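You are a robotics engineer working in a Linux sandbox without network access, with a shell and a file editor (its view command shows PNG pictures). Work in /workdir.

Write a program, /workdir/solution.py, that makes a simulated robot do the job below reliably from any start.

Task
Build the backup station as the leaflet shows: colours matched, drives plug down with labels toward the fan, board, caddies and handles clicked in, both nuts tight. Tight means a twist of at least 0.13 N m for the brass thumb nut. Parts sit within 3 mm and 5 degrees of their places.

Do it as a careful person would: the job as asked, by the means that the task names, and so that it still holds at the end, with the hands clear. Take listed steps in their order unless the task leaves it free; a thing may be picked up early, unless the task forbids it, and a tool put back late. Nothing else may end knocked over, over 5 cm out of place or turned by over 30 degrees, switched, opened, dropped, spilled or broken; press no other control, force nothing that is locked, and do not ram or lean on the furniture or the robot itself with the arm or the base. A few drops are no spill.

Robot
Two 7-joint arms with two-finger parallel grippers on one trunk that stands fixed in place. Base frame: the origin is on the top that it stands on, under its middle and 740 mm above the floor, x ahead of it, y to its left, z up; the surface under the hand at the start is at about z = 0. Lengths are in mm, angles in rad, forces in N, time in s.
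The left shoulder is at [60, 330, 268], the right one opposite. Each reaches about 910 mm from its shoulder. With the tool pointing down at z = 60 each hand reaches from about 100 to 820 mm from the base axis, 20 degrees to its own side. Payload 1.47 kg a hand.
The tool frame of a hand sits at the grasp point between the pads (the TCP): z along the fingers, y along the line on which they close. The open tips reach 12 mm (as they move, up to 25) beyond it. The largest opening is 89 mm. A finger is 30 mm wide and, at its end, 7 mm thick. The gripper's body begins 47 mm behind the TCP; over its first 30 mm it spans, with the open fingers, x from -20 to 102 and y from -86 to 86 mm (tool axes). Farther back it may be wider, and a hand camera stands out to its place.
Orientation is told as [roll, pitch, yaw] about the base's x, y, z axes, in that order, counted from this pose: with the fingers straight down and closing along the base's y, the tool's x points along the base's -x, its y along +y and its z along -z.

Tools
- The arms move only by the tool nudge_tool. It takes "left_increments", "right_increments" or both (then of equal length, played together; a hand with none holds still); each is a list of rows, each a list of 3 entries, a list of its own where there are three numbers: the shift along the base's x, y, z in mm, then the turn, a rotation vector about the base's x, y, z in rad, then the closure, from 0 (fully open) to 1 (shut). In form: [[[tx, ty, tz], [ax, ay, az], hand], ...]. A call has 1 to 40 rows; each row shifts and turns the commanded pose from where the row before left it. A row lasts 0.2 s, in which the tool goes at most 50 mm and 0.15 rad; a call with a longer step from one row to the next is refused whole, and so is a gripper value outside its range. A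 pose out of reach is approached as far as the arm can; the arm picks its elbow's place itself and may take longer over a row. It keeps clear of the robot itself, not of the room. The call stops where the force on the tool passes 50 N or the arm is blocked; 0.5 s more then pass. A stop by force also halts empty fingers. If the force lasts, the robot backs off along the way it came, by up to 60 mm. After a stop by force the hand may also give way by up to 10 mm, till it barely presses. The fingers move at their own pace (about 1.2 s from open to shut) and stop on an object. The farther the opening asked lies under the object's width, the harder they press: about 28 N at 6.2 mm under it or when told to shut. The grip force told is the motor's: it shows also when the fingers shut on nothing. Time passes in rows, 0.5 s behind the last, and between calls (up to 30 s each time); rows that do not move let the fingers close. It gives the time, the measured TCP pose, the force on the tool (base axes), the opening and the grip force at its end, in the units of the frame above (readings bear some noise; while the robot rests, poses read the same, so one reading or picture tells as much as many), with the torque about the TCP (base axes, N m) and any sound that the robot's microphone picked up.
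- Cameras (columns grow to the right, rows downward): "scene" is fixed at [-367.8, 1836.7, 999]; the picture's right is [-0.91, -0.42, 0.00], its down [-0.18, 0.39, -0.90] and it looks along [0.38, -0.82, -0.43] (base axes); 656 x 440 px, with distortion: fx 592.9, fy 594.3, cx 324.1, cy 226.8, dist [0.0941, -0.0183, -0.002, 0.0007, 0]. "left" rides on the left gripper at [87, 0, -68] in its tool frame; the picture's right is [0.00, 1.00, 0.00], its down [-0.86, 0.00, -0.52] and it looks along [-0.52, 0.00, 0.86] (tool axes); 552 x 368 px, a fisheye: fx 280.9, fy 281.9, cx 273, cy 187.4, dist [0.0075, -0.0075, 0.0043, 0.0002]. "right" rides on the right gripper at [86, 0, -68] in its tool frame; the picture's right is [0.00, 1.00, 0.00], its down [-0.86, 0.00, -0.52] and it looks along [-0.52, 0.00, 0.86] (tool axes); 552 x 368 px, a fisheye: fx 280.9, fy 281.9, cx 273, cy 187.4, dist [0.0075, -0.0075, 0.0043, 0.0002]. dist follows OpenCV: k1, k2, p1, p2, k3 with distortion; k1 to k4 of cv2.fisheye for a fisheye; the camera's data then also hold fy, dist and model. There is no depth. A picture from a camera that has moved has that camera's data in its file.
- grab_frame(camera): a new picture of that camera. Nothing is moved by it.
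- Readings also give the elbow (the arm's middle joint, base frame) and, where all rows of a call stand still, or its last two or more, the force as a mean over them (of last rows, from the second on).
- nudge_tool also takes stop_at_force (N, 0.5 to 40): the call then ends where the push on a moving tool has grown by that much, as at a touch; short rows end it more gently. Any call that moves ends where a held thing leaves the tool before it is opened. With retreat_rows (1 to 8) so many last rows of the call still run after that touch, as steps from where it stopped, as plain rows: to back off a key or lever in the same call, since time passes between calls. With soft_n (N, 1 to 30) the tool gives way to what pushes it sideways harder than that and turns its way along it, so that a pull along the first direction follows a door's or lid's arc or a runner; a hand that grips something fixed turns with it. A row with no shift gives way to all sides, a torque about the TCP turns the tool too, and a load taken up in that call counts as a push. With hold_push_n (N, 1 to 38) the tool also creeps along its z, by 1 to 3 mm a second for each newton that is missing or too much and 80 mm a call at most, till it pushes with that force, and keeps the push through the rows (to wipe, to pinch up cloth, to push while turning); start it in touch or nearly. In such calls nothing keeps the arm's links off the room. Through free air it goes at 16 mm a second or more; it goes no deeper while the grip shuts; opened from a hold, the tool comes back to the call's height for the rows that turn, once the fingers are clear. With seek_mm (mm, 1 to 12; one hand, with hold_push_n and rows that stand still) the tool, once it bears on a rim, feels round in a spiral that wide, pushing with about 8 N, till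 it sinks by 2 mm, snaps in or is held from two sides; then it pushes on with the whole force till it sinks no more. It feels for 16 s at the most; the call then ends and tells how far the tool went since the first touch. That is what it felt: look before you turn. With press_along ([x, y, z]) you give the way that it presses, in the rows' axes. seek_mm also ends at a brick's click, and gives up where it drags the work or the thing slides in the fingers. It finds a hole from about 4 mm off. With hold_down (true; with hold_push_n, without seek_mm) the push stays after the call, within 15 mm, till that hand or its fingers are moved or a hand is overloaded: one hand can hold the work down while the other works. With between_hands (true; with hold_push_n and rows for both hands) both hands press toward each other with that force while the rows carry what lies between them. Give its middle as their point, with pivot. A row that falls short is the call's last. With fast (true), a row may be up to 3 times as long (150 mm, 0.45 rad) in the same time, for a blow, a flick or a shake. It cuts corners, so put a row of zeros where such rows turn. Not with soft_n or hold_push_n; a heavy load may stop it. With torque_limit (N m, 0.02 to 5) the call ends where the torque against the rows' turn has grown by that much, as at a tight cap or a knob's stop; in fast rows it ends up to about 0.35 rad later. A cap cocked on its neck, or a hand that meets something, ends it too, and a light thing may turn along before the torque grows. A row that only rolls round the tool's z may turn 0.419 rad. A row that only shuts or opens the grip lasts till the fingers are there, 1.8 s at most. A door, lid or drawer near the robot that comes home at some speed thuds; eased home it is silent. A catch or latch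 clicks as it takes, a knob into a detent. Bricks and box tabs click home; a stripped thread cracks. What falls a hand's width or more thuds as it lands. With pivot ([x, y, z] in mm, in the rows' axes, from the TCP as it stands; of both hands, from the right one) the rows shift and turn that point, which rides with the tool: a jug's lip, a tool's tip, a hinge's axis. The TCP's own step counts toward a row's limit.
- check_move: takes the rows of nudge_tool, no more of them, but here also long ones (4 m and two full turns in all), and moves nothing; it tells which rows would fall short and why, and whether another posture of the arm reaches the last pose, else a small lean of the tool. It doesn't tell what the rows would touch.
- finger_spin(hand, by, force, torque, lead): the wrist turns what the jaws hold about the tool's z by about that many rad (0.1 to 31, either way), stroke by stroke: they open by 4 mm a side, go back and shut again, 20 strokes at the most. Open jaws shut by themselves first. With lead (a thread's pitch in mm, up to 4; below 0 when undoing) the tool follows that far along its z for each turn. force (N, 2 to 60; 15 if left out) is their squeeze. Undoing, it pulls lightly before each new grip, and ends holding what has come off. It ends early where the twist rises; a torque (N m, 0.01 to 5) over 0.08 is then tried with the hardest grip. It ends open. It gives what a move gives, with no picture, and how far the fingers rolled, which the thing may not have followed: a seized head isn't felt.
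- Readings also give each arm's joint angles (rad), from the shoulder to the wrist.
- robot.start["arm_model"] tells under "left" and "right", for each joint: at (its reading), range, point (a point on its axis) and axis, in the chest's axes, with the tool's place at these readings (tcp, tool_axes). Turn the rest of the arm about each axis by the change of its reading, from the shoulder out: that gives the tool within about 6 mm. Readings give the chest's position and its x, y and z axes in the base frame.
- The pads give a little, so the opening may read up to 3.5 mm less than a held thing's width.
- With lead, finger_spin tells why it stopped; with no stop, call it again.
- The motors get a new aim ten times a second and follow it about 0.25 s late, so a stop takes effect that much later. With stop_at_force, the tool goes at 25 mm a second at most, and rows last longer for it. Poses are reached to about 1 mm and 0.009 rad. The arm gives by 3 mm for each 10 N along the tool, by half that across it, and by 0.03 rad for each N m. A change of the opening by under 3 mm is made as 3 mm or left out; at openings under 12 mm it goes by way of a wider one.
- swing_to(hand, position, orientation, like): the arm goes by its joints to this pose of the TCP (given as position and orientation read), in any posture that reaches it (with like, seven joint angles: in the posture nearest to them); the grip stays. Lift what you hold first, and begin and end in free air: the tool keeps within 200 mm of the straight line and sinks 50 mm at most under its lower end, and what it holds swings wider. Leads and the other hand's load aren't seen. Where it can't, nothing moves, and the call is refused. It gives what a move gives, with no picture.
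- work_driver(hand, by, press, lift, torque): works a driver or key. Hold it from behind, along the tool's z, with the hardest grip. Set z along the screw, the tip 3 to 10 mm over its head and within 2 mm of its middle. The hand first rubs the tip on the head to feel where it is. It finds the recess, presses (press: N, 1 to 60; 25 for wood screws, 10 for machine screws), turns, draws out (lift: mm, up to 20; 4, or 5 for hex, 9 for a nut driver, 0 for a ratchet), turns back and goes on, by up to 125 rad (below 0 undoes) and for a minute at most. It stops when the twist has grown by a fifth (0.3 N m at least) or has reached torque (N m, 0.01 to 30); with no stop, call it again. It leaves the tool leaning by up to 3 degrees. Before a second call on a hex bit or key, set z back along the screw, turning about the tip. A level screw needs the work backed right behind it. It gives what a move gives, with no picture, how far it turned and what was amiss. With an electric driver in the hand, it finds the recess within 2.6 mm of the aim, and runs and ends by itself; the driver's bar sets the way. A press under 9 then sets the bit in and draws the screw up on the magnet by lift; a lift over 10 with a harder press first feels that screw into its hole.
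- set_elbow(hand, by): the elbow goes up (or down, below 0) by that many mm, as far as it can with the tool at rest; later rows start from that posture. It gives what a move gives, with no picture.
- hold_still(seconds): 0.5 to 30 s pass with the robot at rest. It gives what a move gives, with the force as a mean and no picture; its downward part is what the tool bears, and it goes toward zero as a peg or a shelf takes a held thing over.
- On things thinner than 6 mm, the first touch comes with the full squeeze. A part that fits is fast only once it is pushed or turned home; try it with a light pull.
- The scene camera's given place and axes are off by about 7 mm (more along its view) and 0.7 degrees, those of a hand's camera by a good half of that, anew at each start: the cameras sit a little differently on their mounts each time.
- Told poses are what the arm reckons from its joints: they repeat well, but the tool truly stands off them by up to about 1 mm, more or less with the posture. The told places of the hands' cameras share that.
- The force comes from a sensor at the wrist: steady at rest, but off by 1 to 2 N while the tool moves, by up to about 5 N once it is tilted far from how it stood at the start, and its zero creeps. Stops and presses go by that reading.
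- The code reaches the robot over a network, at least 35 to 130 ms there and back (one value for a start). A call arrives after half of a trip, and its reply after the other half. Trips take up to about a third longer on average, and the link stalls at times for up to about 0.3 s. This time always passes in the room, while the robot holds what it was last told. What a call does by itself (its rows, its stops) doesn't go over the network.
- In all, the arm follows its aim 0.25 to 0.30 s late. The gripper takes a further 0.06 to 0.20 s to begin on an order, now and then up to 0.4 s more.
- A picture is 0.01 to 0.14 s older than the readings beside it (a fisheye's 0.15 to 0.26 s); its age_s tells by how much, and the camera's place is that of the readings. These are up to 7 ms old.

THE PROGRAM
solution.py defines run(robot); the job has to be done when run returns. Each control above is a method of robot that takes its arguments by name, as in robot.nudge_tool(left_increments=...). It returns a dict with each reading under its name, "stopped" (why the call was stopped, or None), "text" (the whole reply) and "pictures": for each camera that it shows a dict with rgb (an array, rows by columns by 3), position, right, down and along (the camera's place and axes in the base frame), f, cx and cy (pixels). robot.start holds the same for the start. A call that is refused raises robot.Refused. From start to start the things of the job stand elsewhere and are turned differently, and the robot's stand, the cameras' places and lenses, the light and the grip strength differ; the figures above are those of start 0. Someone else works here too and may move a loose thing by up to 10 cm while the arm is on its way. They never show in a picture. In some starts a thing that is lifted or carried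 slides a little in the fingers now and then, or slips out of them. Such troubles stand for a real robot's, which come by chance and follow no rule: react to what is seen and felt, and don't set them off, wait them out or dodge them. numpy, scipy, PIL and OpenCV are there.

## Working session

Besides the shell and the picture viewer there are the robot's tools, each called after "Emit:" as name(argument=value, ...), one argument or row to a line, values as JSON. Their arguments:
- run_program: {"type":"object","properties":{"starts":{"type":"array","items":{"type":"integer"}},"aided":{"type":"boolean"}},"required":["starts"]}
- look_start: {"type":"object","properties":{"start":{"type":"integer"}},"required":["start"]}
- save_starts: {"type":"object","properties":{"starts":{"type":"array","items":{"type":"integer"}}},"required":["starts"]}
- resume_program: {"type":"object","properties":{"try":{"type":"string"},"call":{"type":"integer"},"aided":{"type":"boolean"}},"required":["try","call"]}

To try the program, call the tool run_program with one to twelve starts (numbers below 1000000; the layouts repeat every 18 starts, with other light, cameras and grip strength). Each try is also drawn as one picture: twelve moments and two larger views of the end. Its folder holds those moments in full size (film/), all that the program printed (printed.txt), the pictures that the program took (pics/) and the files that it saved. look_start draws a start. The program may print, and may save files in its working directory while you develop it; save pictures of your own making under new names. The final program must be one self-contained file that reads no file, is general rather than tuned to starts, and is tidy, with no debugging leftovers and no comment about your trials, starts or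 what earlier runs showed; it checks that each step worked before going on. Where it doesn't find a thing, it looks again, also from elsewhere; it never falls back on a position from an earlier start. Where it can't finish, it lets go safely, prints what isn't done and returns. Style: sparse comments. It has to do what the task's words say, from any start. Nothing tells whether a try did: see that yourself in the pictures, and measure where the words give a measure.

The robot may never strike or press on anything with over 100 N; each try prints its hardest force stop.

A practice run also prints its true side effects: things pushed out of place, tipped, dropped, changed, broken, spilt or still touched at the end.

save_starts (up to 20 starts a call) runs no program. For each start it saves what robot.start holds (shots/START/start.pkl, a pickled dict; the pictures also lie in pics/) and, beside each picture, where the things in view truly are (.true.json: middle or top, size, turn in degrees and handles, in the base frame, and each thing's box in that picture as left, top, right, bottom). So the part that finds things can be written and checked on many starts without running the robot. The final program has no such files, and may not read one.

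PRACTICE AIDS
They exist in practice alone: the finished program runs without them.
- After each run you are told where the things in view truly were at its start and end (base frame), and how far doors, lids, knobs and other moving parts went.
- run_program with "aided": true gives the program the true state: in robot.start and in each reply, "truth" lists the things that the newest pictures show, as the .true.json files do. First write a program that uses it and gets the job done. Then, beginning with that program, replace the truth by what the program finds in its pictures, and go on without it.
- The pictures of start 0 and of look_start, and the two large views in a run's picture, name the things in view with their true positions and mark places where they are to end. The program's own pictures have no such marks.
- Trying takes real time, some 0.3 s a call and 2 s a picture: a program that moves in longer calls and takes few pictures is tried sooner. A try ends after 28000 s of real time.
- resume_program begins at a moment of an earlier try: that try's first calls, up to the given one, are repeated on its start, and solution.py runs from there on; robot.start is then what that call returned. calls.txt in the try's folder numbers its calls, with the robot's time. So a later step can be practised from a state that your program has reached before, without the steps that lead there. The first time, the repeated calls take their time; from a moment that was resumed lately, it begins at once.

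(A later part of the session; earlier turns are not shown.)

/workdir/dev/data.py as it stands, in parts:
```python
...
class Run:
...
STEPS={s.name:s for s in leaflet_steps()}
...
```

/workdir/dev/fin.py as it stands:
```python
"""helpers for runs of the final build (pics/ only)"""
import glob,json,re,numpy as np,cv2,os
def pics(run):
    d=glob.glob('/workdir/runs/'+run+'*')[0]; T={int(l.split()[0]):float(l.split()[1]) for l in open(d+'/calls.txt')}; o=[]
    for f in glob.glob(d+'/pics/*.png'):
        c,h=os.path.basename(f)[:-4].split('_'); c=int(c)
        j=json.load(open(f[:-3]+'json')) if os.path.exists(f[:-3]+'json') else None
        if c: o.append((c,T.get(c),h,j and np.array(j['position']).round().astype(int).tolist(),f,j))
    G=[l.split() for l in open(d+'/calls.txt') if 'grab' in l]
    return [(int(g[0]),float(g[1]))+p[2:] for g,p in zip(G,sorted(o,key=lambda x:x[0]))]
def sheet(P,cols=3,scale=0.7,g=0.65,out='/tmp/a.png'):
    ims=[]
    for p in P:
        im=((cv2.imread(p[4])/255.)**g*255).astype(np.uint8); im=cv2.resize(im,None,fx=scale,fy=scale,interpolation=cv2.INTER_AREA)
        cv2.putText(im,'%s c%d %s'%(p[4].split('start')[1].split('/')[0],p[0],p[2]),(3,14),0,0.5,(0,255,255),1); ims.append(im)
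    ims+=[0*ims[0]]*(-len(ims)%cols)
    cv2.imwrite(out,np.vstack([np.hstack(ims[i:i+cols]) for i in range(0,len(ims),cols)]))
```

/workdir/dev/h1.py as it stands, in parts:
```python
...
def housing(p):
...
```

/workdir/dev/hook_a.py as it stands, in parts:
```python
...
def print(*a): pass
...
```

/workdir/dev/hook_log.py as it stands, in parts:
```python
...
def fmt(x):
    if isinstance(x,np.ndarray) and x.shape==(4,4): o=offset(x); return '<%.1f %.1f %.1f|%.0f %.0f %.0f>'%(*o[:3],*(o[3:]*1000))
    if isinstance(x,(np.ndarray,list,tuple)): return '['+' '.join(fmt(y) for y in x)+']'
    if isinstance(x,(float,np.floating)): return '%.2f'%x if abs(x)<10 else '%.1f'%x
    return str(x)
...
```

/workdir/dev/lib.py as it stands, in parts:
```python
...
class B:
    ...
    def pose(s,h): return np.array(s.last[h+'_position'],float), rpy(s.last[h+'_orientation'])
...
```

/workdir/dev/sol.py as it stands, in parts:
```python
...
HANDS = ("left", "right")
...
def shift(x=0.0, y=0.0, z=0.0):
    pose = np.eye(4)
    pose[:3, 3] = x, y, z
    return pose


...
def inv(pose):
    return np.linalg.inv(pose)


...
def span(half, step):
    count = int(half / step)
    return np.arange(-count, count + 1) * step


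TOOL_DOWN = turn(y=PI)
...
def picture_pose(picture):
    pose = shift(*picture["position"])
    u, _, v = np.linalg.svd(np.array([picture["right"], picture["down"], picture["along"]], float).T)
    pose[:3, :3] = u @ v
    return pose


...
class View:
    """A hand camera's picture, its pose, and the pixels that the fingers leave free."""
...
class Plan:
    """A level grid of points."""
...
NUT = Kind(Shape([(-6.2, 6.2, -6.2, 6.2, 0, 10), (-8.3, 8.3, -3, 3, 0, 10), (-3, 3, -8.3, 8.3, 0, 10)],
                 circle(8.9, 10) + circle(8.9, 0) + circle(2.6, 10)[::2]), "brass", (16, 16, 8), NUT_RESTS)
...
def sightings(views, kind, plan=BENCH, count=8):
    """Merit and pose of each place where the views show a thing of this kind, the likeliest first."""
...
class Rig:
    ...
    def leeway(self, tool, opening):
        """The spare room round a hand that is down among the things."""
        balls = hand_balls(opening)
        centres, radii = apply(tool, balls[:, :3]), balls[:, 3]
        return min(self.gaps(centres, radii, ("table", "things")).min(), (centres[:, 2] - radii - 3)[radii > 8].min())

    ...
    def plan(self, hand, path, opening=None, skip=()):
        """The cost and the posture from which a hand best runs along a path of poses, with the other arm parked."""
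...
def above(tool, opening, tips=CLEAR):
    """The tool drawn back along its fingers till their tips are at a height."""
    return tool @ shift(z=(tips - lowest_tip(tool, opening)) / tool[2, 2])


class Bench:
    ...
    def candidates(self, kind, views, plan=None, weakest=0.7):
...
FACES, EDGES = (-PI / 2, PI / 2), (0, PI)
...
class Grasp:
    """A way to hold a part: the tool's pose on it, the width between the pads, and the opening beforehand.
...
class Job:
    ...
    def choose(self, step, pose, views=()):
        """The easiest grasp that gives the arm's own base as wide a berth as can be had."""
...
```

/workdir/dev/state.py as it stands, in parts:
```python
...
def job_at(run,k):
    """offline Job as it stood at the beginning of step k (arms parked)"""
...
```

```bash
cd /workdir/dev && ls -d ../runs/02[5679]* | awk -F start '{print $0, $2%18}' | sort -k2 -n | column -c 200; cat hook_a.py; cat data.py; grep -v '#D$' src/f_rig.py
```

```text
KINDS=[BOARD,FILTER,FAN,DRIVE,*CADDIES.values(),*HANDLES.values(),LID,NUT]
def save_state(job,k):
    b=job.bench; vs=[dict(v.__dict__,rgb=v.rgb.astype(np.float16),free=v.free>0,hsv=0,masks={}) for v in b.views]
    more=dict(standing=[(KINDS.index(a),p) for a,p in b.standing],racks=b.racks,filled=b.filled,bare=b.bare.astype(np.float32),last_seen={KINDS.index(a):p for a,p in job.last_seen.items()})
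    pickle.dump(({k:v for k,v in job.rig.__dict__.items() if k not in ('robot','arms','last')},vs,b.housing,b.emptied,LOG['c'],more),open('state%d.pkl'%k,'wb'))
def load_state(f):
    job=Job.__new__(Job); job.rig=r=Rig.__new__(Rig); job.bench=b=Bench.__new__(Bench)
    rd,vs,b.housing,b.emptied,c,more=pickle.load(open(f,'rb')); r.__dict__.update(rd)
    r.arms={h:Arm(rd['start'],h) for h in HANDS}; b.rig=r; b.astray=False; job.held=job.fell_at=job.placed_by=None; job.missed=[]; b.views=[]
    b.standing=[(KINDS[a],p) for a,p in more['standing']]; b.racks=more['racks']; b.bare=more['bare']; b.fill_housing(more['filled']); job.last_seen={KINDS[a]:p for a,p in more['last_seen'].items()}
    for x in vs: v=View.__new__(View); v.__dict__.update(x); v.rgb=v.rgb.astype(np.float32); v.free=v.free.astype(np.float32); v.hsv=cv2.cvtColor(v.rgb,cv2.COLOR_RGB2HSV); b.views.append(v)
    return job,c
def run(robot):
    k0,k1=0,99; S=leaflet_steps()
    if RESUME:
        d,k0,k1=RESUME; job,LOG['c']=load_state('/workdir/runs/'+d+'/state%d.pkl'%k0); job.rig.robot=robot; job.rig.last=robot.start
    else:
        job=Job(robot); job.rig.start={k:robot.start[k] for k in ('arm_model','chest position')}
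    LOG['extra']=lambda:(job.bench.housing,job.held and (job.held.taken,job.held.pose))
    try:
        if not RESUME: job.prepare(S)
        for k,s in list(enumerate(S))[k0:k1+1]:
            save_state(job,k); job.persist(job.install,s)
        note('ALL DONE')
    except Exception: note('FAILED',traceback.format_exc()[-700:])
    try: job.withdraw()
    except Exception: note('FAILED',traceback.format_exc()[-700:])
def print(*a): pass
RESUME=None
import lib,pickle,time,json,glob
from lib import save,grid,up
from sol import *
import sol
STARTS=[0,3,7,9,12,13,16,17]
def truth(i):
    o={}
    for c in ('scene','left','right'):
        t=json.load(open(f'/workdir/shots/{i%18}/pics/000_{c}.true.json'))
        for x in (t if isinstance(t,list) else t['things']): o[x['name'],tuple(x['centre'])]=x
    return list(o.values())
def tpose(x,z=0): return shift(*x['centre'][:2],z)@turn(z=np.radians(x['yaw']))
def get(i,n): return [x for x in truth(i) if x['name']==n]
def load(i,cal=True):
    S=pickle.load(open(f'/workdir/runs/007_start{i}/shots.pkl','rb')); M={}; H=tpose(get(i,'backup station housing')[0]); info={}
    def mk(s,m):
        v=View(s[2],s[1],reading_pose(s[3],s[1]),m,s[3][s[1]+'_opening']); v.tag=s[0]; v.hand=s[1]; return v
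    for s in S[:2]:
        h=s[1]; M[h]=mount_from_fingers(mk(s,inv(reading_pose(s[3],h))@picture_pose(s[2])))
        vs=[mk(x,M[h]) for x in S if x[:2]==('cal',h)]
        if vs and cal: m,hh,sh=mount_from_housing(vs,H); info[h]=(M[h],m,hh,sh,H); M[h]=m
    return [mk(s,M[s[1]]) for s in S],info
def img(v,g=0.75): return (255*np.clip(v.rgb if hasattr(v,'rgb') else v,0,1)**g).astype(np.uint8)
def draw(v,items,k=3,crop=True,pad=15,size=None,g=0.6,box=None):
    im=up(img(v,g),k); al=[]
    for n,it in enumerate(items):
        uv=(it[0].visible(v,*it[1:])[1]+.5)*k-.5; al.append(uv)
        for u in uv.round().astype(int): im[u[1]:u[1]+2,u[0]:u[0]+2]=[(255,0,255),(0,255,255),(255,128,0)][n%3]
    if box is not None: im=im[box[1]*k:box[3]*k,box[0]*k:box[2]*k]
    elif crop and len(al[0]):
        al=al[0] if crop==1 else np.vstack(al); a=np.maximum(al.min(0)-pad*k,0).astype(int); b=(al.max(0)+pad*k).astype(int); im=im[a[1]:b[1],a[0]:b[0]]
    if size: f=size/max(im.shape); im=cv2.resize(im,None,fx=f,fy=f,interpolation=cv2.INTER_AREA)
    return np.ascontiguousarray(im)
def mv(m): return np.r_[m[:3,3],lib.logm(m[:3,:3]@lib.CAMR.T)*1000]
def off(p): return (offset(p)*[1,1,1,1e3,1e3,1e3]).round(1)
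PAL=dict(table=(0,70,70),dark=(60,0,60),white=(255,255,255),wood=(160,90,20),red=(255,0,0),yellow=(255,255,0),green=(0,255,0),blue=(60,60,255))
def classes(v):
    o=np.full(v.rgb.shape,120,np.uint8)*(v.free[...,None]>0)
    for k,c in PAL.items(): o[v.mask(k)>0]=c
    return o.astype(np.uint8)
def load8(run='008_start0',i=0):
    M={h:x[1] for h,x in load(i)[1].items()}; V=[]
    for f in sorted(glob.glob(f'/workdir/runs/{run}/shot???.pkl')):
        s=pickle.load(open(f,'rb')); v=View(s[2],s[1],reading_pose(s[3],s[1]),M[s[1]],s[3][s[1]+'_opening']); v.tag=s[0]; v.hand=s[1]; v.last=s[3]; v.truth=s[4]; V.append(v)
    return V
def plane(v,pose,axes,r0,r1,res=0.2,g=0.55,gridstep=10):
    a=np.arange(*r0,res); b=np.arange(*r1,res)[::-1]; P=np.zeros((len(b),len(a),3)); P[...,axes[0]]=a[None]; P[...,axes[1]]=b[:,None]
    im=img(lookup(v.rgb,v.project(apply(pose,P)),cv2.INTER_CUBIC),g)
    for k in np.nonzero(abs((a+res/2)%gridstep)<res*.99)[0]: im[::4,k]=[255,0,255] if abs(a[k])>1 else [255,255,0]
    for k in np.nonzero(abs((b+res/2)%gridstep)<res*.99)[0]: im[k,::4]=[255,0,255] if abs(b[k])>1 else [255,255,0]
    return im
class Run:
    def __init__(s,run):
        s.raw=[]; f=open(glob.glob(f'/workdir/runs/{run}')[0]+'/views.pkl','rb')
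        while 1:
            try: s.raw.append(pickle.load(f))
            except EOFError: break
    def __getitem__(s,k):
        h,p,T,M,o,x=s.raw[k]; p=dict(p); p['rgb']=cv2.imdecode(p['rgb'],1); v=View(p,h,T,M,o); v.extra=x; return v
import re
def inhand(run):
    """(step name, [view numbers]) of in-hand looks"""
    out=[]
    for l in open(glob.glob(f'/workdir/runs/{run}')[0]+'/log.txt'):
        if ' == ' in l: out.append((l.split('== ')[1].strip(),[]))
        if ' in hand ' in l: out[-1][1].append(int(re.search(r' p(\d+) ',l)[1]))
    return [o for o in out if o[1]]
STEPS={s.name:s for s in leaflet_steps()}
def hcat(ims):
    h=max(i.shape[0] for i in ims); return np.hstack([np.pad(i,((0,h-i.shape[0]),(0,2),(0,0))) for i in ims])
# ---------------------------------------------------------------- moving

CLEAR = 150.0
# how far a hand stays from its own arm's base: as a rule, and where it cannot otherwise reach a part
BERTHS = (27, 20, 13)
WIGGLE = (0, 0.014, -0.014, 0.03, -0.03, 0)


class Trouble(Exception):
    """A step did not go as planned."""


class NoWay(Trouble):
    """A move was not made."""


class Rig:
    """The two arms, their cameras, and the obstacles that they keep clear of."""

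    def __init__(self, robot):
        self.robot, self.last = robot, robot.start
        self.arms = {hand: Arm(robot.start, hand) for hand in HANDS}
        self.closure = {hand: 0.0 for hand in HANDS}
        self.tare = {hand: np.zeros(6) for hand in HANDS}
        self.heard, self.parking, self.refused, self.dice = "", {}, [], np.random.default_rng(0)
        self.berth = BERTHS[0]
        self.visited = {hand: [] for hand in HANDS}
        self.load = {hand: np.zeros((0, 4)) for hand in HANDS}
        self.mount = {hand: inv(self.tool(hand)) @ picture_pose(robot.start["pictures"][hand]) for hand in HANDS}
        self.obstacles = {"table": block(np.eye(4), -2000, 2000, -2000, 2000, -500, -2),
                          "things": block(np.eye(4), 150, 900, -1100, 1000, 0, 125),
                          "mast": block(np.eye(4), -250, 45, -45, 45, 0, 1200)}

    def tool(self, hand):
        return reading_pose(self.last, hand)

    def joints(self, hand):
        return np.array(self.last[hand + "_joint angles"], float)

    def opening(self, hand):
        return self.last[hand + "_opening"]

    def force(self, hand):
        return self.last.get(hand + "_mean force", self.last[hand + "_contact_force"]) - self.tare[hand][:3]

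    def lever(self, hand, frame):
        """Where in a frame's xy plane the push on the tool acts."""
        force, arm = self.force(hand), self.tool(hand)[:3, 3] - frame[:3, 3]
        moment = 1000 * (self.last[hand + "_moment"] - self.tare[hand][3:]) + np.cross(arm, force)
        return (np.cross(frame[:3, 2], moment) @ frame[:3, :2]) / max(force @ frame[:3, 2], 3)

    def height(self, hand):
        return self.last[hand + "_position"][2]

    def tips(self, hand):
        return self.height(hand) - tip_reach(self.opening(hand))

    def call(self, name, **arguments):
        try:
            self.last = getattr(self.robot, name)(**arguments)
        except self.robot.Refused as refusal:
            raise NoWay(f"{name} was refused: {refusal}") from None
        self.heard += str(self.last.get("heard") or "")
        return self.last["stopped"]

    def look(self, hand):
        self.call("hold_still", seconds=0.5)
        picture = self.robot.grab_frame(camera=hand)["pictures"][hand]
        return self.view(hand, picture)

    def view(self, hand, picture):
        return View(picture, hand, self.tool(hand), self.mount[hand], self.opening(hand))

    def tool_balls(self, hand, opening=None):
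        return np.vstack([hand_balls(self.opening(hand) if opening is None else opening), self.load[hand]])

    def gaps(self, centres, radii, skip=()):
        """How far each ball stays from the obstacles, beyond a margin that grows with its size."""
        gap = np.full(centres.shape[:-1], 500.0)
        for name, (pose, half) in self.obstacles.items():
            if name not in skip:
                out = abs((centres - pose[:3, 3]) @ pose[:3, :3]) - half
                gap = np.minimum(gap, norm(np.maximum(out, 0)) + np.minimum(out.max(-1), 0))
        return gap - radii - np.maximum((radii / 11) ** 2 - 2, 0)

    def leeway(self, tool, opening):
        """The spare room round a hand that is down among the things."""
        balls = hand_balls(opening)
        centres, radii = apply(tool, balls[:, :3]), balls[:, 3]
        return min(self.gaps(centres, radii, ("table", "things")).min(), (centres[:, 2] - radii - 3)[radii > 8].min())

    def in_sight(self, hand, point):
        eye = (self.tool(hand) @ self.mount[hand])[:3, 3]
        return self.gaps(np.linspace(eye, point, 50), 0, ("table", "things")).min() > 7

    def room(self, hand, q, tool_balls, skip=(), beside=None):
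        """The least spare room of an arm in each posture, with the other arm as it is or in the posture beside."""
        centres, radii = self.arms[hand].balls(q, tool_balls)
        gap = self.gaps(centres[:, 4:], radii[4:], skip).min(1)
        if hand not in skip:
            own = norm(centres[:, 17:, None] - centres[:, None, :8]) - radii[17:, None] - radii[:8]
            gap = np.minimum(gap, own.min((1, 2)) - self.berth)
        other = other_hand(hand)
        if other not in skip:
            beside = self.joints(other) if beside is None else beside
            others, sizes = self.arms[other].balls(beside[None], self.tool_balls(other))
            big = sizes > 8
            between = norm(centres[:, :, None] - others[:, None, big]) - radii[:, None] - sizes[big]
            gap = np.minimum(gap, between.min((1, 2)) - 18)
        for arm, posture in self.refused:
            gap[(arm == hand) & (abs(q - posture).max(1) < 0.12)] = -20
        return gap

    def plan(self, hand, path, opening=None, skip=()):
        """The cost and the posture from which a hand best runs along a path of poses, with the other arm parked."""
        arm, beside = self.arms[hand], self.parking.get(other_hand(hand))
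        fingers = hand_balls(self.opening(hand) if opening is None else opening)
        first, lean = arm.postures(path[0])
        cost = 1.5 * lean ** 2 + 0.15 * first[:, 2] ** 2 + 0.1 * first[:, 4] ** 2 + 0.1 * norm(first - self.joints(hand))
        order = [k for k in np.argsort(cost) if arm.slack(first[k]) > 0.1][:24]
        q, first, cost, worry = first[order], first[order], cost[order], np.zeros(len(order))
        for pose in waypoints(path):
            if len(q):
                q = arm.follow(q, pose)
                room, slack = self.room(hand, q, fingers, (*skip, "things"), beside), arm.slack(q)
                centres, radii = arm.balls(q, fingers[:0])
                elbows = self.gaps(centres[:, 4:17], radii[4:17]).min(1)
                worry = np.maximum(worry, np.maximum(1 - elbows / 30, 0) + 2 * np.maximum(0.35 - slack, 0)
                                   + np.maximum(1.1 - q[:, 3], 0))
                good = (room > 0) & (slack > 0.1) & (q[:, 3] > 0.55)
                q, first, cost, worry = q[good], first[good], cost[good], worry[good]
        if not len(q):
            return np.inf, None
        return (cost + worry).min(), first[(cost + worry).argmin()]

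    def passable(self, hand, a, b, tight_ends=(True, True)):
        """Whether a run by joints keeps clear; its tight ends may lie nearer to things than its middle."""
        count = int(abs((b - a) * (1, 1, 1, 1, 0.5, 0.5, 0.3)).max() / 0.05) + 4
        room = self.room(hand, np.linspace(a, b, count), self.tool_balls(hand))
        return bool(room.min() >= min([15, *room[[0, -1]][list(tight_ends)]]) - 2 and room[len(room) // 2] > -2)

    def route(self, hand, goal):
        arm, here = self.arms[hand], self.joints(hand)
        if self.passable(hand, here, goal):
            return [goal]
        stops = self.visited[hand][-25:] + [self.parking[hand]]
        for q, rise in itertools.product(np.linspace(here, goal, 5), (0, 70, 160)):
            options = arm.postures(shift(z=rise) @ arm.tool(q))[0]
            options = options[(arm.slack(options) > 0.08) & (self.room(hand, options, self.tool_balls(hand)) > 18)]
            stops += list(options[np.argsort(norm(options - q))][:7:2])
        stops.sort(key=lambda q: norm(q - here) + norm(q - goal))
        strewn = self.dice.permutation(np.linspace(here, goal, 300)) + self.dice.normal(0, (0.35,) * 6 + (0.05,), (300, 7))
        stops += list(strewn[(arm.slack(strewn) > 0.08) & (self.room(hand, strewn, self.tool_balls(hand)) > 25)][:40])
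        ways = [[here]]
        for way in ways:
            unreached = []
            for q in stops:
                if not self.passable(hand, way[-1], q, (len(way) == 1, False)):
                    unreached.append(q)
                elif self.passable(hand, q, goal, (False, True)):
                    return way[1:] + [q, goal]
                else:
                    ways.append(way + [q])
            stops = unreached
        self.refused.append((hand, goal))
        raise NoWay(f"the {hand} arm has no free way")

    def swing(self, hand, goal):
        arm, stops = self.arms[hand], self.route(hand, goal)
        while stops:
            here = self.joints(hand)
            while arm.strays(here, stops[0]):
                stops.insert(0, halfway(here, stops[0]))
            pose = arm.tool(stops[0])
            angles = Rotation.from_matrix((pose @ TOOL_DOWN)[:3, :3]).as_euler("xyz")
            try:
                stopped = self.call("swing_to", hand=hand, position=pose[:3, 3].tolist(), orientation=angles.tolist(),
                                    like=stops[0].tolist())
            except NoWay:
                if abs(stops[0] - here).max() < 0.3:
                    self.refused += [(hand, stops[0]), (hand, goal)]
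                    raise
                stops.insert(0, halfway(here, stops[0]))
                continue
            if stopped:
                raise Trouble(stopped)
            self.visited[hand].append(stops.pop(0))

    def find_parking(self):
        for hand in HANDS:
            x, y, _ = self.arms[hand].shoulder
            postures = [self.plan(hand, [shift(x + 230, y * out, 360) @ turn(z=PI) @ TOOL_DOWN], skip=[other_hand(hand)])[1]
                        for out in (1.3, 1.1, 0.9, 0.7)]
            self.parking[hand] = next((q for q in postures if q is not None and self.room(
                hand, q[None], self.tool_balls(hand), HANDS)[0] > 15), self.joints(hand))

    def park(self, hand):
        if abs(self.parking[hand] - self.joints(hand)).max() > 0.1:
            self.rise(hand)
            self.swing(hand, self.parking[hand])

    def reach(self, hand, path, skip=()):
        """Brings a hand to the first pose of a path, in a posture fit for the rest of it."""
        posture, other = self.plan(hand, path, skip=skip)[1], other_hand(hand)
        if posture is None:
            raise NoWay(f"the {hand} hand cannot get there")
        way = np.linspace(self.joints(hand), posture, 8)[1:]
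        for pose in waypoints(path):
            way = np.vstack([way, self.arms[hand].follow(way[-1:], pose)])
        if other not in skip and self.room(hand, way, self.tool_balls(hand), (*self.obstacles, hand)).min() < 70:
            self.park(other)
        self.swing(hand, posture)

    def nudge(self, hand, steps, **options):
        rows = [[list(map(float, step[:3])), list(map(float, step[3:])), self.closure[hand]] for step in steps]
        return self.call("nudge_tool", **{hand + "_increments": rows}, **options)

    def move(self, hand, goal, pace=20.0, **options):
        """A straight move; returns why it was stopped, if it was."""
        here = self.tool(hand)
        whole = np.r_[goal[:3, 3] - here[:3, 3], rotvec(goal @ inv(here))]
        count = min(int(max(norm(whole[:3]) / pace, norm(whole[3:]) / 0.1)) + 1, 40)
        return self.nudge(hand, [whole / count] * count, **options)

    def go(self, hand, goal, pace=20.0, **options):
        stopped = self.move(hand, goal, pace, **options)
        if stopped:
            raise Trouble(stopped)

    def rise(self, hand, height=CLEAR, pace=20.0):
        """Straight up until the hand and what it holds are above a height."""
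        balls, tool = self.tool_balls(hand), self.tool(hand)
        missing = height - (apply(tool, balls[:, :3])[:, 2] - balls[:, 3]).min()
        if missing > 3:
            self.go(hand, shift(z=missing) @ tool, pace)

    def zero(self, hand):
        self.tare[hand] = np.r_[self.tare[hand][:3] + self.force(hand), self.last[hand + "_moment"]]

    def sink(self, hand, by, pace, force):
        """Straight down until something is felt; tells whether it was."""
        stopped = by > 0.2 and self.move(hand, shift(z=-by) @ self.tool(hand), pace, stop_at_force=force)
        if stopped and "force" not in stopped:
            raise Trouble(stopped)
        return bool(stopped)

    def bear(self, hand, push):
        """Presses straight down with this force; the arm's own give would also push sideways."""
        step = self.arms[hand].give(self.joints(hand)) @ (self.force(hand) - (0, 0, push))
        count = int(norm(step) / 2.5) + 1
        self.nudge(hand, [np.r_[step / count, 0, 0, 0]] * count + [np.zeros(6)])

    def press(self, hand, push, lowest):
        """Follows what gives way under this force, no farther than to a height of the tips."""
        for _ in range(10):
            if self.force(hand)[2] < 0.85 * push and self.tips(hand) > lowest:
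                self.bear(hand, push)

    def lower(self, hand, by, pace, pushes):
        """Down by so much, bearing on what stops the hand and twisting a little; tells whether it got there."""
        goal = self.height(hand) - by
        while self.sink(hand, self.height(hand) - goal, pace, pushes[0]) and self.height(hand) > goal + 1:
            stuck = self.height(hand)
            for push, yaw in [(push, 0) for push in pushes[1:]] + [(0, yaw) for yaw in np.diff(WIGGLE)]:
                if push:
                    self.bear(hand, push)
                else:
                    self.nudge(hand, [(0, 0, 0, 0, 0, yaw)])
                if self.height(hand) < stuck - 1.5:
                    break
            if self.height(hand) >= stuck - 1.5:
                return False
            if norm(self.force(hand)) > 2:
                self.bear(hand, 0)
        return True

    def trim(self, hand, goal, point=(0, 0, 0)):
        """Small moves until the tool is square to the goal and a point that rides with it is in place."""
        for squaring in (True, True, False, False):
            here = self.tool(hand)
            miss, askew = (apply(goal, [point]) - apply(here, [point]))[0], rotvec(goal @ inv(here))
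            askew *= (abs(askew) > (0.007, 0.007, 0.004)) * squaring
            if norm(miss) > 8:
                raise NoWay(f"the {hand} hand falls short")
            if norm(miss * (1, 1, 0.4)) < 0.35 and not askew.any():
                break
            self.nudge(hand, [np.r_[miss - np.cross(askew, here[:3, :3] @ point), askew]])

    def grip(self, hand, opening):
        self.closure[hand] = float(np.clip(1 - opening / 88.9, 0, 1))
        self.nudge(hand, [np.zeros(6)])
        return self.opening(hand)bash: column: command not found
```

```bash
cd /workdir/dev && for d in ../runs/02[5679]*; do s=${d##*start}; [ $((s%18)) = 16 ] && echo $d; done; cat > t.py <<'EOF'
from state import *
from fin import pics
import sys
run=[d[8:] for d in sorted(glob.glob('../runs/02[5679]*')) if int(d.split('start')[1])%18==16][-1]
R=Run(run); NOM={}; MT={}
for h,p,T,M,o,x in R.raw: NOM[h]=inv(T)@picture_pose(p); MT[h]=M
job=job_at(run,17); b=job.bench; print(run,fmt(b.housing))
P={p[0]:p for p in pics('030_start214')}
def V(c):
    p=P[c]; j=dict(p[5]); j['rgb']=cv2.imread(p[4])[...,::-1]; return View(j,p[2],picture_pose(j)@inv(NOM[p[2]]),NOM[p[2]],32 if p[2]=='left' else 0)
step=STEPS['nut at the fan end']
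if __name__=='__main__':
  for lo,hi in((938,984),(987,1020)):
    b.views=[V(c) for c in P if lo<=c<=hi]; b.emptied=[]
    print([(round(float(m),2),fmt(p)) for m,p in sightings(b.views,NUT,Plan((430,b.housing[1,3]),(430,650),3))]); print([fmt(p) for p in b.candidates(NUT,b.views)])
  for xy in ((348,39),(344,39),(352,39),(356,39)):
    t=time.time(); c=job.choose(step,shift(*xy)); print(xy,fmt(inv(b.housing)@shift(*xy)),c and (c[0],fmt(c[1].pose@TOOL_DOWN)),time.time()-t)
EOF
./py t.py
```

```text
../runs/025_start124
025_start124 <403.7 -46.3 0.0|-0 -0 -1646>
[(0.44, '<351.1 40.4 -0.2|0 -0 -0>'), (0.29, '<351.4 100.5 8.4|78 1569 -78>'), (0.28, '<443.5 428.8 8.5|-1280 1162 1280>'), (0.23, '<425.5 431.0 8.4|-1227 1198 1227>'), (0.22, '<331.3 440.8 0.0|0 0 -0>'), (0.21, '<406.8 433.5 8.4|-1189 1222 1188>'), (0.19, '<375.5 427.9 8.4|-1413 1063 1413>'), (0.19, '<419.1 -274.4 8.4|-1568 929 1568>')]
  candidates [[0.44 [351.1 40.4]] [0.29 [351.4 100.5]] [0.28 [443.5 428.8]] [0.23 [425.5 431.0]] [0.22 [331.3 440.8]]]
['<351.1 40.4 -0.2|0 -0 -0>']
[(0.41, '<350.9 41.4 -0.2|0 0 -0>'), (0.3, '<443.3 431.3 8.4|-1145 1249 1145>'), (0.27, '<358.1 94.9 8.5|-1124 1261 1124>'), (0.22, '<325.8 436.5 8.4|-1248 1184 1248>'), (0.22, '<412.3 -276.1 8.4|186 1563 -185>'), (0.2, '<395.0 434.8 0.0|-0 0 -0>'), (0.18, '<356.6 438.6 -0.0|-0 0 -0>'), (0.18, '<444.2 101.8 8.4|-76 1570 76>')]
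  candidates [[0.41 [350.9 41.4]] [0.30 [443.3 431.3]] [0.27 [358.1 94.9]] [0.22 [325.8 436.5]] [0.22 [412.3 -276.1]]]
['<350.9 41.4 -0.2|0 0 -0>', '<443.3 431.3 8.4|-1145 1249 1145>']
  choice inf None
  choice inf None
  choice inf None
(348, 39) <-80.9 -61.9 0.0|0 0 1646> None 0.5882172584533691
  choice inf None
  choice inf None
  choice inf None
(344, 39) <-80.6 -65.9 0.0|0 0 1646> None 0.8835909366607666
  choice inf None
  choice inf None
  choice inf None
(352, 39) <-81.2 -57.9 0.0|0 0 1646> None 0.5914468765258789
  choice inf None
  choice inf None
  choice inf None
(356, 39) <-81.5 -53.9 0.0|0 0 1646> None 0.5738158226013184
```

```bash
cd /workdir/dev && cat > t1.py <<'EOF'
from t import *
r=job.rig; H=b.housing
for v in (-62,-58,-54):
  pose=H@shift(-81,v)
  print('v',v)
  for yaw in FACES+EDGES:
    for lean in span(.95,.1)[::2].tolist()+[0]:
        g=Grasp(yaw,1.5,17.5,lean=lean,direct=False,spare=9); tool=pose@g.pose
        if (inv(H)@tool)[1,2]<-0.01: continue
        lw=r.leeway(tool,g.opening)
        if lw>-12: print('yaw %.1f lean %.1f'%(yaw,lean),'lee %.1f'%lw,why(r,tool,g.opening),[round(float(r.plan(h,[above(tool,g.opening),tool],g.opening,['table'])[0]),1) for h in HANDS],[round(float(r.plan(h,[above(tool,g.opening),tool],g.opening,['table','housing'])[0]),1) for h in HANDS])
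EOF
./py t1.py | sed 's/np.float64//g; s/array//g'; grep -n "def hand_balls" -B3 -A22 src/b_arm.py;  grep -n "def finger_shape" -A14 src/*.py; grep -n "^NUT\|^HOUSING\|^CLOSED\|^LID" -A3 src/d_parts.py
```

```text
025_start124 <403.7 -46.3 0.0|-0 -0 -1646>
v -62
yaw -1.6 lean 0.5 lee -4.3 {'housing': ((-4.3), ([ 93.,   0., -80.,  22.]))} [inf, inf] [0.3, 1.0]
yaw -1.6 lean 0.7 lee -0.6 {'housing': ((-0.6), ([12., 17., 21.,  4.]))} [inf, inf] [inf, inf]
yaw -1.6 lean 0.9 lee 3.8 {} [inf, inf] [inf, inf]
yaw 1.6 lean -0.7 lee -0.6 {'housing': ((-0.6), ([-12., -17.,  21.,   4.]))} [inf, inf] [inf, inf]
yaw 1.6 lean -0.5 lee -4.3 {'housing': ((-4.3), ([-12., -17.,  21.,   4.]))} [inf, inf] [0.3, 0.9]
v -58
yaw -1.6 lean 0.5 lee -8.3 {'housing': ((-8.3), ([12., 17., 21.,  4.])), 'stud -1': ((1.2), ([ 93.,   0., -80.,  22.]))} [inf, inf] [0.3, 0.9]
yaw -1.6 lean 0.7 lee -4.6 {'housing': ((-4.6), ([12., 17., 21.,  4.]))} [inf, inf] [inf, inf]
yaw -1.6 lean 0.9 lee -0.2 {'housing': ((-0.2), ([12., 17., 21.,  4.]))} [inf, inf] [inf, inf]
yaw 1.6 lean -0.7 lee -4.6 {'housing': ((-4.6), ([-12., -17.,  21.,   4.]))} [inf, inf] [inf, inf]
yaw 1.6 lean -0.5 lee -8.3 {'housing': ((-8.3), ([-12., -17.,  21.,   4.]))} [inf, inf] [0.3, 0.8]
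v -54
yaw -1.6 lean 0.7 lee -8.6 {'housing': ((-8.6), ([12., 17., 21.,  4.]))} [inf, inf] [inf, inf]
yaw -1.6 lean 0.9 lee -4.2 {'housing': ((-4.2), ([12., 17., 21.,  4.]))} [inf, inf] [inf, inf]
yaw 1.6 lean -0.7 lee -8.6 {'housing': ((-8.6), ([-12., -17.,  21.,   4.]))} [inf, inf] [inf, inf]
23-    return np.sqrt(55.0 ** 2 - (opening / 2 - 9) ** 2) - 30
24-
25-
26:def hand_balls(opening):
27-    half, tip = opening / 2, tip_reach(opening)
28-    side = [(x, half + 3.5, tip - 4, 4) for x in (-11.5, -4, 4, 11.5)]
29-    side += [(x, half + 6.5, tip - back, 7) for x in (-8, 8) for back in (15, 28)]
30-    side += [(x, half + 9, tip - 44, 9) for x in (-8, 8)]
31-    side += [(0, half + 25, tip - 60, 9), (0, 46 + 0.37 * opening, -40 - 0.32 * opening, 9),
32-             (0, 33, -64, 23), (0, 25, -95, 30), (0, 10, -135, 38)]
33-    middle = [(0, 0, -64, 23), (0, 0, -172, 48), (-38, 0, -97, 23), (-38, 0, -110, 23),
34-              (93, 0, -80, 22), (60, 0, -105, 11)]
35-    return np.vstack([side, np.multiply(side, (1, -1, 1, 1)), middle])
36-
37-
38-def halfway(a, b):
39-    """A stop between two postures at which the wrist is not straight."""
40-    return max((a + share * (b - a) for share in (0.5, 0.35, 0.65)), key=lambda q: min(abs(q[5]), 0.25))
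41-
42-
43-def spin(axis, angles):
44-    i, j = (axis + 1) % 3, (axis + 2) % 3
45-    out = np.zeros(np.shape(angles) + (3, 3))
46-    out[..., axis, axis] = 1
47-    out[..., i, i] = out[..., j, j] = np.cos(angles)
48-    out[..., j, i] = np.sin(angles)
src/d_parts.py:3:def finger_shape(opening):
src/d_parts.py-4-    lines = np.array([((15.5, 7, -15), (15.5, 7, -1)), ((15.5, 2.4, 0), (15.5, 6.6, 0)), ((15.5, 2.7, 0), (15.5, 6.9, 0)),
src/d_parts.py-5-                      ((-10, -0.3, -1), (10, -0.3, -1)), ((-15, -0.3, -33), (-15, -0.3, -5)),
src/d_parts.py-6-                      ((8, 13.3, -31), (8, 13.3, -12)), ((8, 21, -45.5), (8, 27, -52.5))])
src/d_parts.py-7-    lines += (0, opening / 2, tip_reach(opening) - 1.5)
src/d_parts.py-8-    return Shape([], np.vstack([lines, lines * (1, -1, 1)]), step=1.3)
src/d_parts.py-9-
src/d_parts.py-10-
src/d_parts.py-11-END, SIDE, RIM, STUD = 111.0, 44.65, 100.0, 103.5
src/d_parts.py-12-BAYS = {"blue": 32.0, "green": 4.0, "yellow": -24.0, "red": -52.0}
src/d_parts.py-13-
src/d_parts.py-14-
src/d_parts.py-15-def housing_shape():
src/d_parts.py-16-    walls = [(-END, END, s * 41, s * SIDE, 0, RIM) for s in (-1, 1)] + [(s * 95.5, s * END, -SIDE, SIDE, 0, RIM) for s in (-1, 1)]
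src/d_parts.py-17-    studs = [(s * (STUD - 5), s * (STUD + 5), -5, 5, RIM, RIM + 35) for s in (-1, 1)]
27:HOUSING = housing_shape()
28-
29-
30-def mirrored(boxes, us=(1,), vs=(-1, 1)):
--
54:NUT_RESTS = [np.eye(4)] + [turn(z=k * PI / 8) @ shift(z=8.4) @ turn(y=PI / 2) @ shift(z=-5) for k in range(8)]
55-BOARD = Kind(Shape([(-0.8, 0.8, -39.3, 39.3, 0, 89.5), (-5, 5, -24, 24, 86, 99.5)]), "white", (10, 50, 104), RACKED)
56-FILTER = Kind(Shape([(-3, 3, -39.2, 39.2, 0, 98)]), "white", (6, 79, 103), RACKED)
57-FAN = Kind(Shape([(-7.5, 7.5, -39.2, 39.2, 0, 79)]), "dark", (15, 79, 84), RACKED)
--
65:LID = Kind(Shape([(-SIDE, SIDE, -111.3, 111.3, 0, 25.7), (-6.5, 6.5, -34.5, 34.5, 25.7, 41.5)], step=4), "dark", (90, 224, 22))
66:CLOSED = Shape([(-111.3, 111.3, -SIDE, SIDE, 0, RIM + 25.7), (-34.5, 34.5, -6.5, 6.5, RIM + 25.7, RIM + 41.5)], step=4)
67:NUT = Kind(Shape([(-6.2, 6.2, -6.2, 6.2, 0, 10), (-8.3, 8.3, -3, 3, 0, 10), (-3, 3, -8.3, 8.3, 0, 10)],
68-                 circle(8.9, 10) + circle(8.9, 0) + circle(2.6, 10)[::2]), "brass", (16, 16, 8), NUT_RESTS)
69:NUT_ON_SIDE = Shape(NUT.shape.boxes, circle(8.6, 10) + circle(8.6, 0), [((0, v, 0), (0, v, 10)) for v in (-8.6, 8.6)])
70-CASE = Kind(HOUSING, "dim", (80, 190, 95), (turn(z=PI / 2), turn(z=-PI / 2)))
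```

```bash
cd /workdir/dev && cat drops.py; cat hook_drop.py | head -40; cat hook_log.py; grep -h "left the tool" ../runs/0[12]*/log.txt | wc -l; ./py drops.py 2>&1 | tail -70 | cut -c1-200
```

```text
from state import *
def drops(pre='022'):
    """(run, step k, drop pose xyz, yaw, [view numbers], truth)"""
    out=[]
    for d in sorted(glob.glob('../runs/%s*'%pre)):
        for l in open(d+'/log.txt'):
            m=re.search(r' p(\d+) +drop (\d+) <(.*)\|(.*)>',l)
            if m: cur=[d[8:],int(m[2]),twist(np.r_[list(map(float,m[3].split())),np.array(list(map(float,m[4].split())))/1e3]),int(m[1])+1]
            m=re.search(r' p(\d+) +truth (.*)',l)
            if m: cur[3]=list(range(cur[3],int(m[1])+1)); out.append(cur+[m[2]])
    return out
def crop(v,p,r=45,size=180):
    c=v.project(np.array(p,float)).astype(int); im=np.pad(img(v,0.65),((150,150),(150,150),(0,0))); c=np.clip(c,0,(552,368))+150
    return cv2.resize(im[c[1]-r:c[1]+r,c[0]-r:c[0]+r],(size,size),interpolation=cv2.INTER_CUBIC)
def run(robot):
    job=Job(robot); b=job.bench; r=job.rig; r.start={k:robot.start[k] for k in ('arm_model','chest position')}
    LOG['extra']=lambda:(b.housing,None)
    b.find_housing()
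    for h in HANDS: b.calibrate(h)
    b.map_racks(); S=leaflet_steps(); g=np.random.default_rng(int(abs(r.joints('left')).sum()*1000))
    for n,k in enumerate([int(g.integers(2)),2,int(g.integers(3,7)),7,int(g.integers(11,15)),15,16]):
        s=S[k]; note('==',s.name); job.missed,job.last_seen=[],None
        vs=[dict(v.__dict__,rgb=v.rgb.astype(np.float16),free=v.free>0,hsv=0,masks={}) for v in b.views]
        if n==0: pickle.dump(({k:v for k,v in r.__dict__.items() if k not in ('robot','arms','last')},vs,b.housing,b.emptied,LOG['c']),open('state0.pkl','wb'))
        try:
            job.fetch(s); held=job.held; h=held.hand
            r.go(h,shift(z=-g.uniform(0,90))@r.tool(h)@turn(y=g.normal(0,0.03)))
            note('  drop',k,r.tool(h)@held.pose); at=r.tool(h)[:2,3]
            job.let_go(held,6); r.call('hold_still',seconds=1.5); r.rise(h); r.grip(h,88)
            for yaw in (PI,PI/2,-PI/2,0):
                b.peer([shift(*at)@turn(z=yaw+d)@shift(-40,0,260)@TOOL_DOWN for d in (-0.5,0,0.5)],[h])
            t=robot.grab_frame(camera='scene').get('truth') or []
            note('  truth',[x for x in (t if isinstance(t,list) else t['things']) if norm(np.array(x['centre'][:2])-at)<200 and s.name.split()[-1 if k!=7 else 0] in x['name']])
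        except Exception: note('FAILED',traceback.format_exc()[-300:]); job.recover()
        if job.held: break
    job.withdraw()
import pickle, os, re, json, traceback
LOG={'n':0,'rig':None}
def fmt(x):
    if isinstance(x,np.ndarray) and x.shape==(4,4): o=offset(x); return '<%.1f %.1f %.1f|%.0f %.0f %.0f>'%(*o[:3],*(o[3:]*1000))
    if isinstance(x,(np.ndarray,list,tuple)): return '['+' '.join(fmt(y) for y in x)+']'
    if isinstance(x,(float,np.floating)): return '%.2f'%x if abs(x)<10 else '%.1f'%x
    return str(x)
def note(*a):
    r=LOG['rig']; s='%4.0f c%d p%d '%(r.last['t'] if r else 0,LOG.get('c',0),LOG['n']-1)+' '.join(fmt(x) for x in a)
    open('log.txt','a').write(s+'\n')
def record(rig,hand,picture):
    p=dict(picture); p['rgb']=cv2.imencode('.png',np.asarray(p['rgb'],np.uint8))[1]
    with open('views.pkl','ab') as f: pickle.dump((hand,p,rig.tool(hand),rig.mount[hand],rig.opening(hand),LOG.get('extra',lambda:None)()),f)
    LOG['n']+=1; LOG['c']=LOG.get('c',0)+1
def trace(rig,name,a):
    LOG['rig']=rig; LOG['c']=LOG.get('c',0)+1; l=rig.last
    x={k:v for k,v in l.items() if not k.startswith(('left_','right_','chest')) and k not in('t','text','truth','pictures','arm_model','stops so far','head pan, tilt') and 'allow' not in k and 'in row' not in k and 'hardest' not in k and v}
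    if 'stopped' in x: x['stopped']=x['stopped'].split('):')[-1].split(';')[0][:70]
    if 'as much as' in x.get('stopped',''): del x['stopped']
    if x: note('    !',name,x)
47
```

```bash
cd /workdir/dev && cat > t2.py <<'EOF'
import glob,re
for d in sorted(glob.glob('../runs/0[12]*/log.txt')):
    L=open(d).read().split('\n'); s=''
    for i,l in enumerate(L):
        if ' == ' in l: s=l.split('== ')[1]
        if 'left the tool' in l and '!' in l:
            prev=[x for x in L[:i] if '!' not in x][-1]; nxt=[x for x in L[i:i+6] if 'lost' in x]
            print(d[8:-8].replace('_start','/'),s[:12],l.split()[4][:5],'dt',int(l.split()[0])-int(prev.split()[0]),' '.join(prev.split()[3:5])[:14],'|',' '.join(nxt[0].split()[3:8]) if nxt else '')
EOF
./py t2.py
```

```text
018/36 fan nudge dt 2 taken 14.9 | lost 0.00 <487.9 160.0 31.3|-0
019/36 nut at the b nudge dt 2 taken 18.0 | lost 0.00 <348.0 -167.2 96.9|-0
019/61 lid nudge dt 1 taken 13.9 | lost 0.00 <127.8 135.1 128.8|-1
019/61 nut at the b swing dt 5 taken 16.7 | lost 0.00 <461.6 172.2 285.6|181
019/61 nut at the b nudge dt 1 taken 17.7 | lost 0.00 <281.1 -0.1 107.5|2
019/61 nut at the b swing dt 5 taken 18.0 | 
020/77 board nudge dt 3 taken 93.3 | lost 98.6 0.00 <420.0 -436.7
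020/80 nut at the b nudge dt 2 taken 1216.6 | lost 1221.1 0.00 <296.4 -271.7
020/84 nut at the b nudge dt 1 taken 1775.5 | lost 1779.0 0.00 <441.4 -419.6
020/86 fan nudge dt 1 taken 212.8 | lost 216.5 0.00 <427.8 152.3
022/17 board nudge dt 2 taken 90.0 | 
022/7 green handle nudge dt 2 taken 268.7 | 
023/100 board  swing dt 6 relocate <240. | lost 490.7 0.00 <240.6 -310.3
023/100 board  nudge dt 2 trim 0 | 
023/100 fan  nudge dt 3 taken 1308.5 | lost 1313.0 0.00 <492.7 187.5
023/105 drive in the nudge dt 4 taken 1065.4 | lost 1071.0 0.00 <454.2 179.8
023/105 drive in the nudge dt 2 taken 1107.8 | lost 1111.7 0.00 <454.7 179.8
025/113 nut at the b nudge dt 1 taken 1240.7 | lost 1244.6 0.00 <418.2 -202.8
026/134 drive in the nudge dt 2 in hand | lost 597.6 0.00 <407.9 -38.8
026/135 nut at the f nudge dt 12 relocate <320. | lost 1607.0 0.00 <320.7 -0.4
026/141 drive in the nudge dt 2 taken 624.1 | lost 627.8 0.00 <444.5 142.7
027/170 blue handle  swing dt 5 taken 907.2 | lost 913.6 0.00 <319.4 303.9
029/187 drive in the nudge dt 2 taken 798.9 | lost 803.4 0.00 <463.0 239.2
029/187 lid  nudge dt 1 taken 1467.1 | lost 1470.6 0.00 <205.2 100.9
```

```bash
cd /workdir/dev && cp -r src /tmp/src_030 && grep -n "class Plan" -A22 src/c_view.py && grep -n "def tint_share" -A14 src/c_view.py && grep -n "def find_leaflet" -A32 src/e_find.py && grep -n "def approach" -A20 src/h_job.py | grep -n "#D" ; grep -n "def approach_fallen" -A16 src/h_job.py; grep -n "^RACK" src/d_parts.py; cat hook_slip.py; cat rs; cat st; cat sm
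```

```text
98:class Plan:
99-    """A level grid of points."""
100-
101-    def __init__(self, centre, half, step):
102-        self.step = step
103-        self.xy = np.stack(np.meshgrid(span(half[0], step), span(half[1], step), indexing="ij"), -1) + centre[:2]
104-
105-    def at(self, z):
106-        return np.dstack([self.xy, np.full(self.xy.shape[:2], float(z))])
107-
108-    def morph(self, mask, kind, size):
109-        kernel = cv2.getStructuringElement(cv2.MORPH_ELLIPSE, (int(size / self.step) | 1,) * 2)
110-        return cv2.morphologyEx(mask.astype(np.uint8), kind, kernel) > 0
111-
112-
113-# ---------------------------------------------------------------- edge models
114-
115-def ring(u0, u1, v0, v1, z):
116-    corners = [(u0, v0, z), (u1, v0, z), (u1, v1, z), (u0, v1, z)]
117-    return list(zip(corners, corners[1:] + corners[:1]))
118-
119-
120-def box_lines(u0, u1, v0, v1, z0, z1):
88:def tint_share(views, tint, points):
89-    """For each point, how many views show the tint there and how many see the place at all."""
90-    hits = seen = 0
91-    for view in views:
92-        pixels = view.project(points)
93-        hits = hits + lookup(view.mask(tint), pixels)
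94-        seen = seen + lookup(view.free, pixels)
95-    return hits, seen
96-
97-
98-class Plan:
99-    """A level grid of points."""
100-
101-    def __init__(self, centre, half, step):
102-        self.step = step
246:def find_leaflet(views, housing):
247-    """The leaning white sheet nearest to the housing, as an obstacle."""
248-    lean = turn(y=PI / 6)
249-    sheet = apply(lean, lattice([0], span(196, 49), (8, 60, 130, 220, 305)))
250-    border = apply(lean, np.vstack([lattice([0], (-232, 232), span(140, 35) + 160), lattice([0], span(196, 28), (-25, -8, 338))]))
251-
252-    def merit(poses):
253-        white = tint_share(views, "white", apply(poses, sheet))[0]
254-        table = tint_share(views, "table", apply(poses, np.vstack([sheet, border])))[0]
255-        return white.mean(1) - 3 * table[:, :len(sheet)].mean(1) + table[:, len(sheet):].mean(1)
256-
257-    pose = shift(*housing[:2, 3]) @ shift(x=150)
258-    for scale in (1, 0.5, 0.25, 0.1, 0.04):
259-        poses = pose @ twists(scale * lattice(span(150, 25), span(200, 40), [0], [0], [0], span(0.7, 0.14)))
260-        pose = poses[merit(poses).argmax()]
261-    return {"leaflet": block(pose @ lean, -4, 170, -221, 221, -100, 328)} if merit(pose[None])[0] > 1 else {}
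262-
263-
264-def marks_shown(views, housing):
265-    """How plainly the colour marks show where this pose of the housing has them."""
266-    return sum(tint_share(views, colour, apply(housing, lattice(bay + span(6, 2), (-44.5, 44.5), (RIM - 4, RIM))))[0].mean()
267-               for colour, bay in BAYS.items())
268-
269-
270-def front_mark(view, kind, pose):
271-    """Above 0 if the face that x points out of looks like a drive's label or the board's heat sink."""
272-    if kind is DRIVE:
273-        face = view.project(apply(pose, lattice([5], span(26, 4), range(70, 94, 4))))
274-        return np.median(lookup(view.hsv, face)[:, 2]) - 0.21
275-    red, green, blue = lookup(view.rgb, view.project(apply(pose, lattice([8], span(10, 2), range(62, 78, 2))))).mean(0)
276-    return (red - blue) / (red + green + blue + 1e-6) - 0.1
277-
278-
27:244-        rig.look(hand)  #D
32:249-            note("  missed", self.rig.opening(hand))  #D
37:254-        note("  taken", self.rig.last["t"], self.rig.opening(hand), self.held.taken @ grasp.pose)  #D
234:    def approach_fallen(self, step):
235-        rig = self.rig
236-        pose = self.bench.seek_fallen(step.kind, self.fell_at)
237-        with self.bench.minding_neighbours((0.5, -0.5, 0)):
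238-            choice = self.choose(step, pose)
239-        if not choice:
240-            raise Trouble("it fell where the hands cannot get at it")
241-        hand, grasp = choice
242-        rig.grip(hand, grasp.opening)
243-        rig.reach(hand, [above(pose @ grasp.pose, grasp.opening), pose @ grasp.pose], ["table"])
244-        rig.look(hand)  #D
245-        return choice, pose
246-
247-    def take(self, hand, kind, grasp, pose, origin):
248-        if abs(self.rig.grip(hand, 0) - grasp.width) > 3.5:
249-            note("  missed", self.rig.opening(hand))  #D
250-            self.rig.grip(hand, grasp.opening)
50:RACK_TOP = 26.0
51:RACKED = (shift(z=6),)
52:RACK = Shape([(-26, 26, -53, 53, 0, RACK_TOP)], step=50)
# practice only: lets go of parts just after the lift, to exercise the recovery
_fetch=Job.fetch; DROPPED=set()
def fetch(self,step):
    _fetch(self,step); r=self.rig; h=self.held.hand; g=np.random.default_rng(int(r.last['t']*100))
    if step.name not in DROPPED and re.search(DROP,step.name):
        DROPPED.add(step.name)
        r.go(h,shift(z=-g.uniform(0,90))@r.tool(h)@turn(y=g.normal(0,0.03))); r.grip(h,r.opening(h)+6); r.grip(h,0)
        raise Trouble('practice drop')
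Job.fetch=fetch
DROP='board$|filter|^fan|green caddy|red caddy|yellow handle|lid|nut'
#!/bin/bash
# rs RUN first last [more hooks]: build for a resume, print the call number
r=$1; a=$2; b=$3; shift 3; ./mk hook_log.py hook_a.py "$@"; echo "RESUME=('$r',$a,$b)" >> ../solution.py; ./lg ../runs/$r | grep ' == ' | grep -F "== $(./py -c "from sol import *;print(leaflet_steps()[$a].name)")"
#!/bin/bash
# st RUN 'step regex' : log lines of these steps
./lg ../runs/$1* | awk -v p="$2" '/ == /{on=($0~p)} on' | cut -c1-${3:-150}
#!/bin/bash
# sm RUNPREFIX: troubles per start
for d in ../runs/$1*; do echo -n "$(basename $d | cut -c10-): "; ./lg $d | awk '/ == /{s=$4" "$5" "$6" "$7} /TROUBLE/{t=$0; sub(/.*TROUBLE /,"",t); sub(/.*\): /,"",t); print s": "substr(t,1,45)} /ALL DONE|FAILED/{print $3" "$4}' | uniq -c | sed -E 's/^ *1 //; s/^ *//; s/ +/ /g' | tr '\n' ';'; echo " stuck $(./lg $d | grep -c ' stuck ')"; done
```

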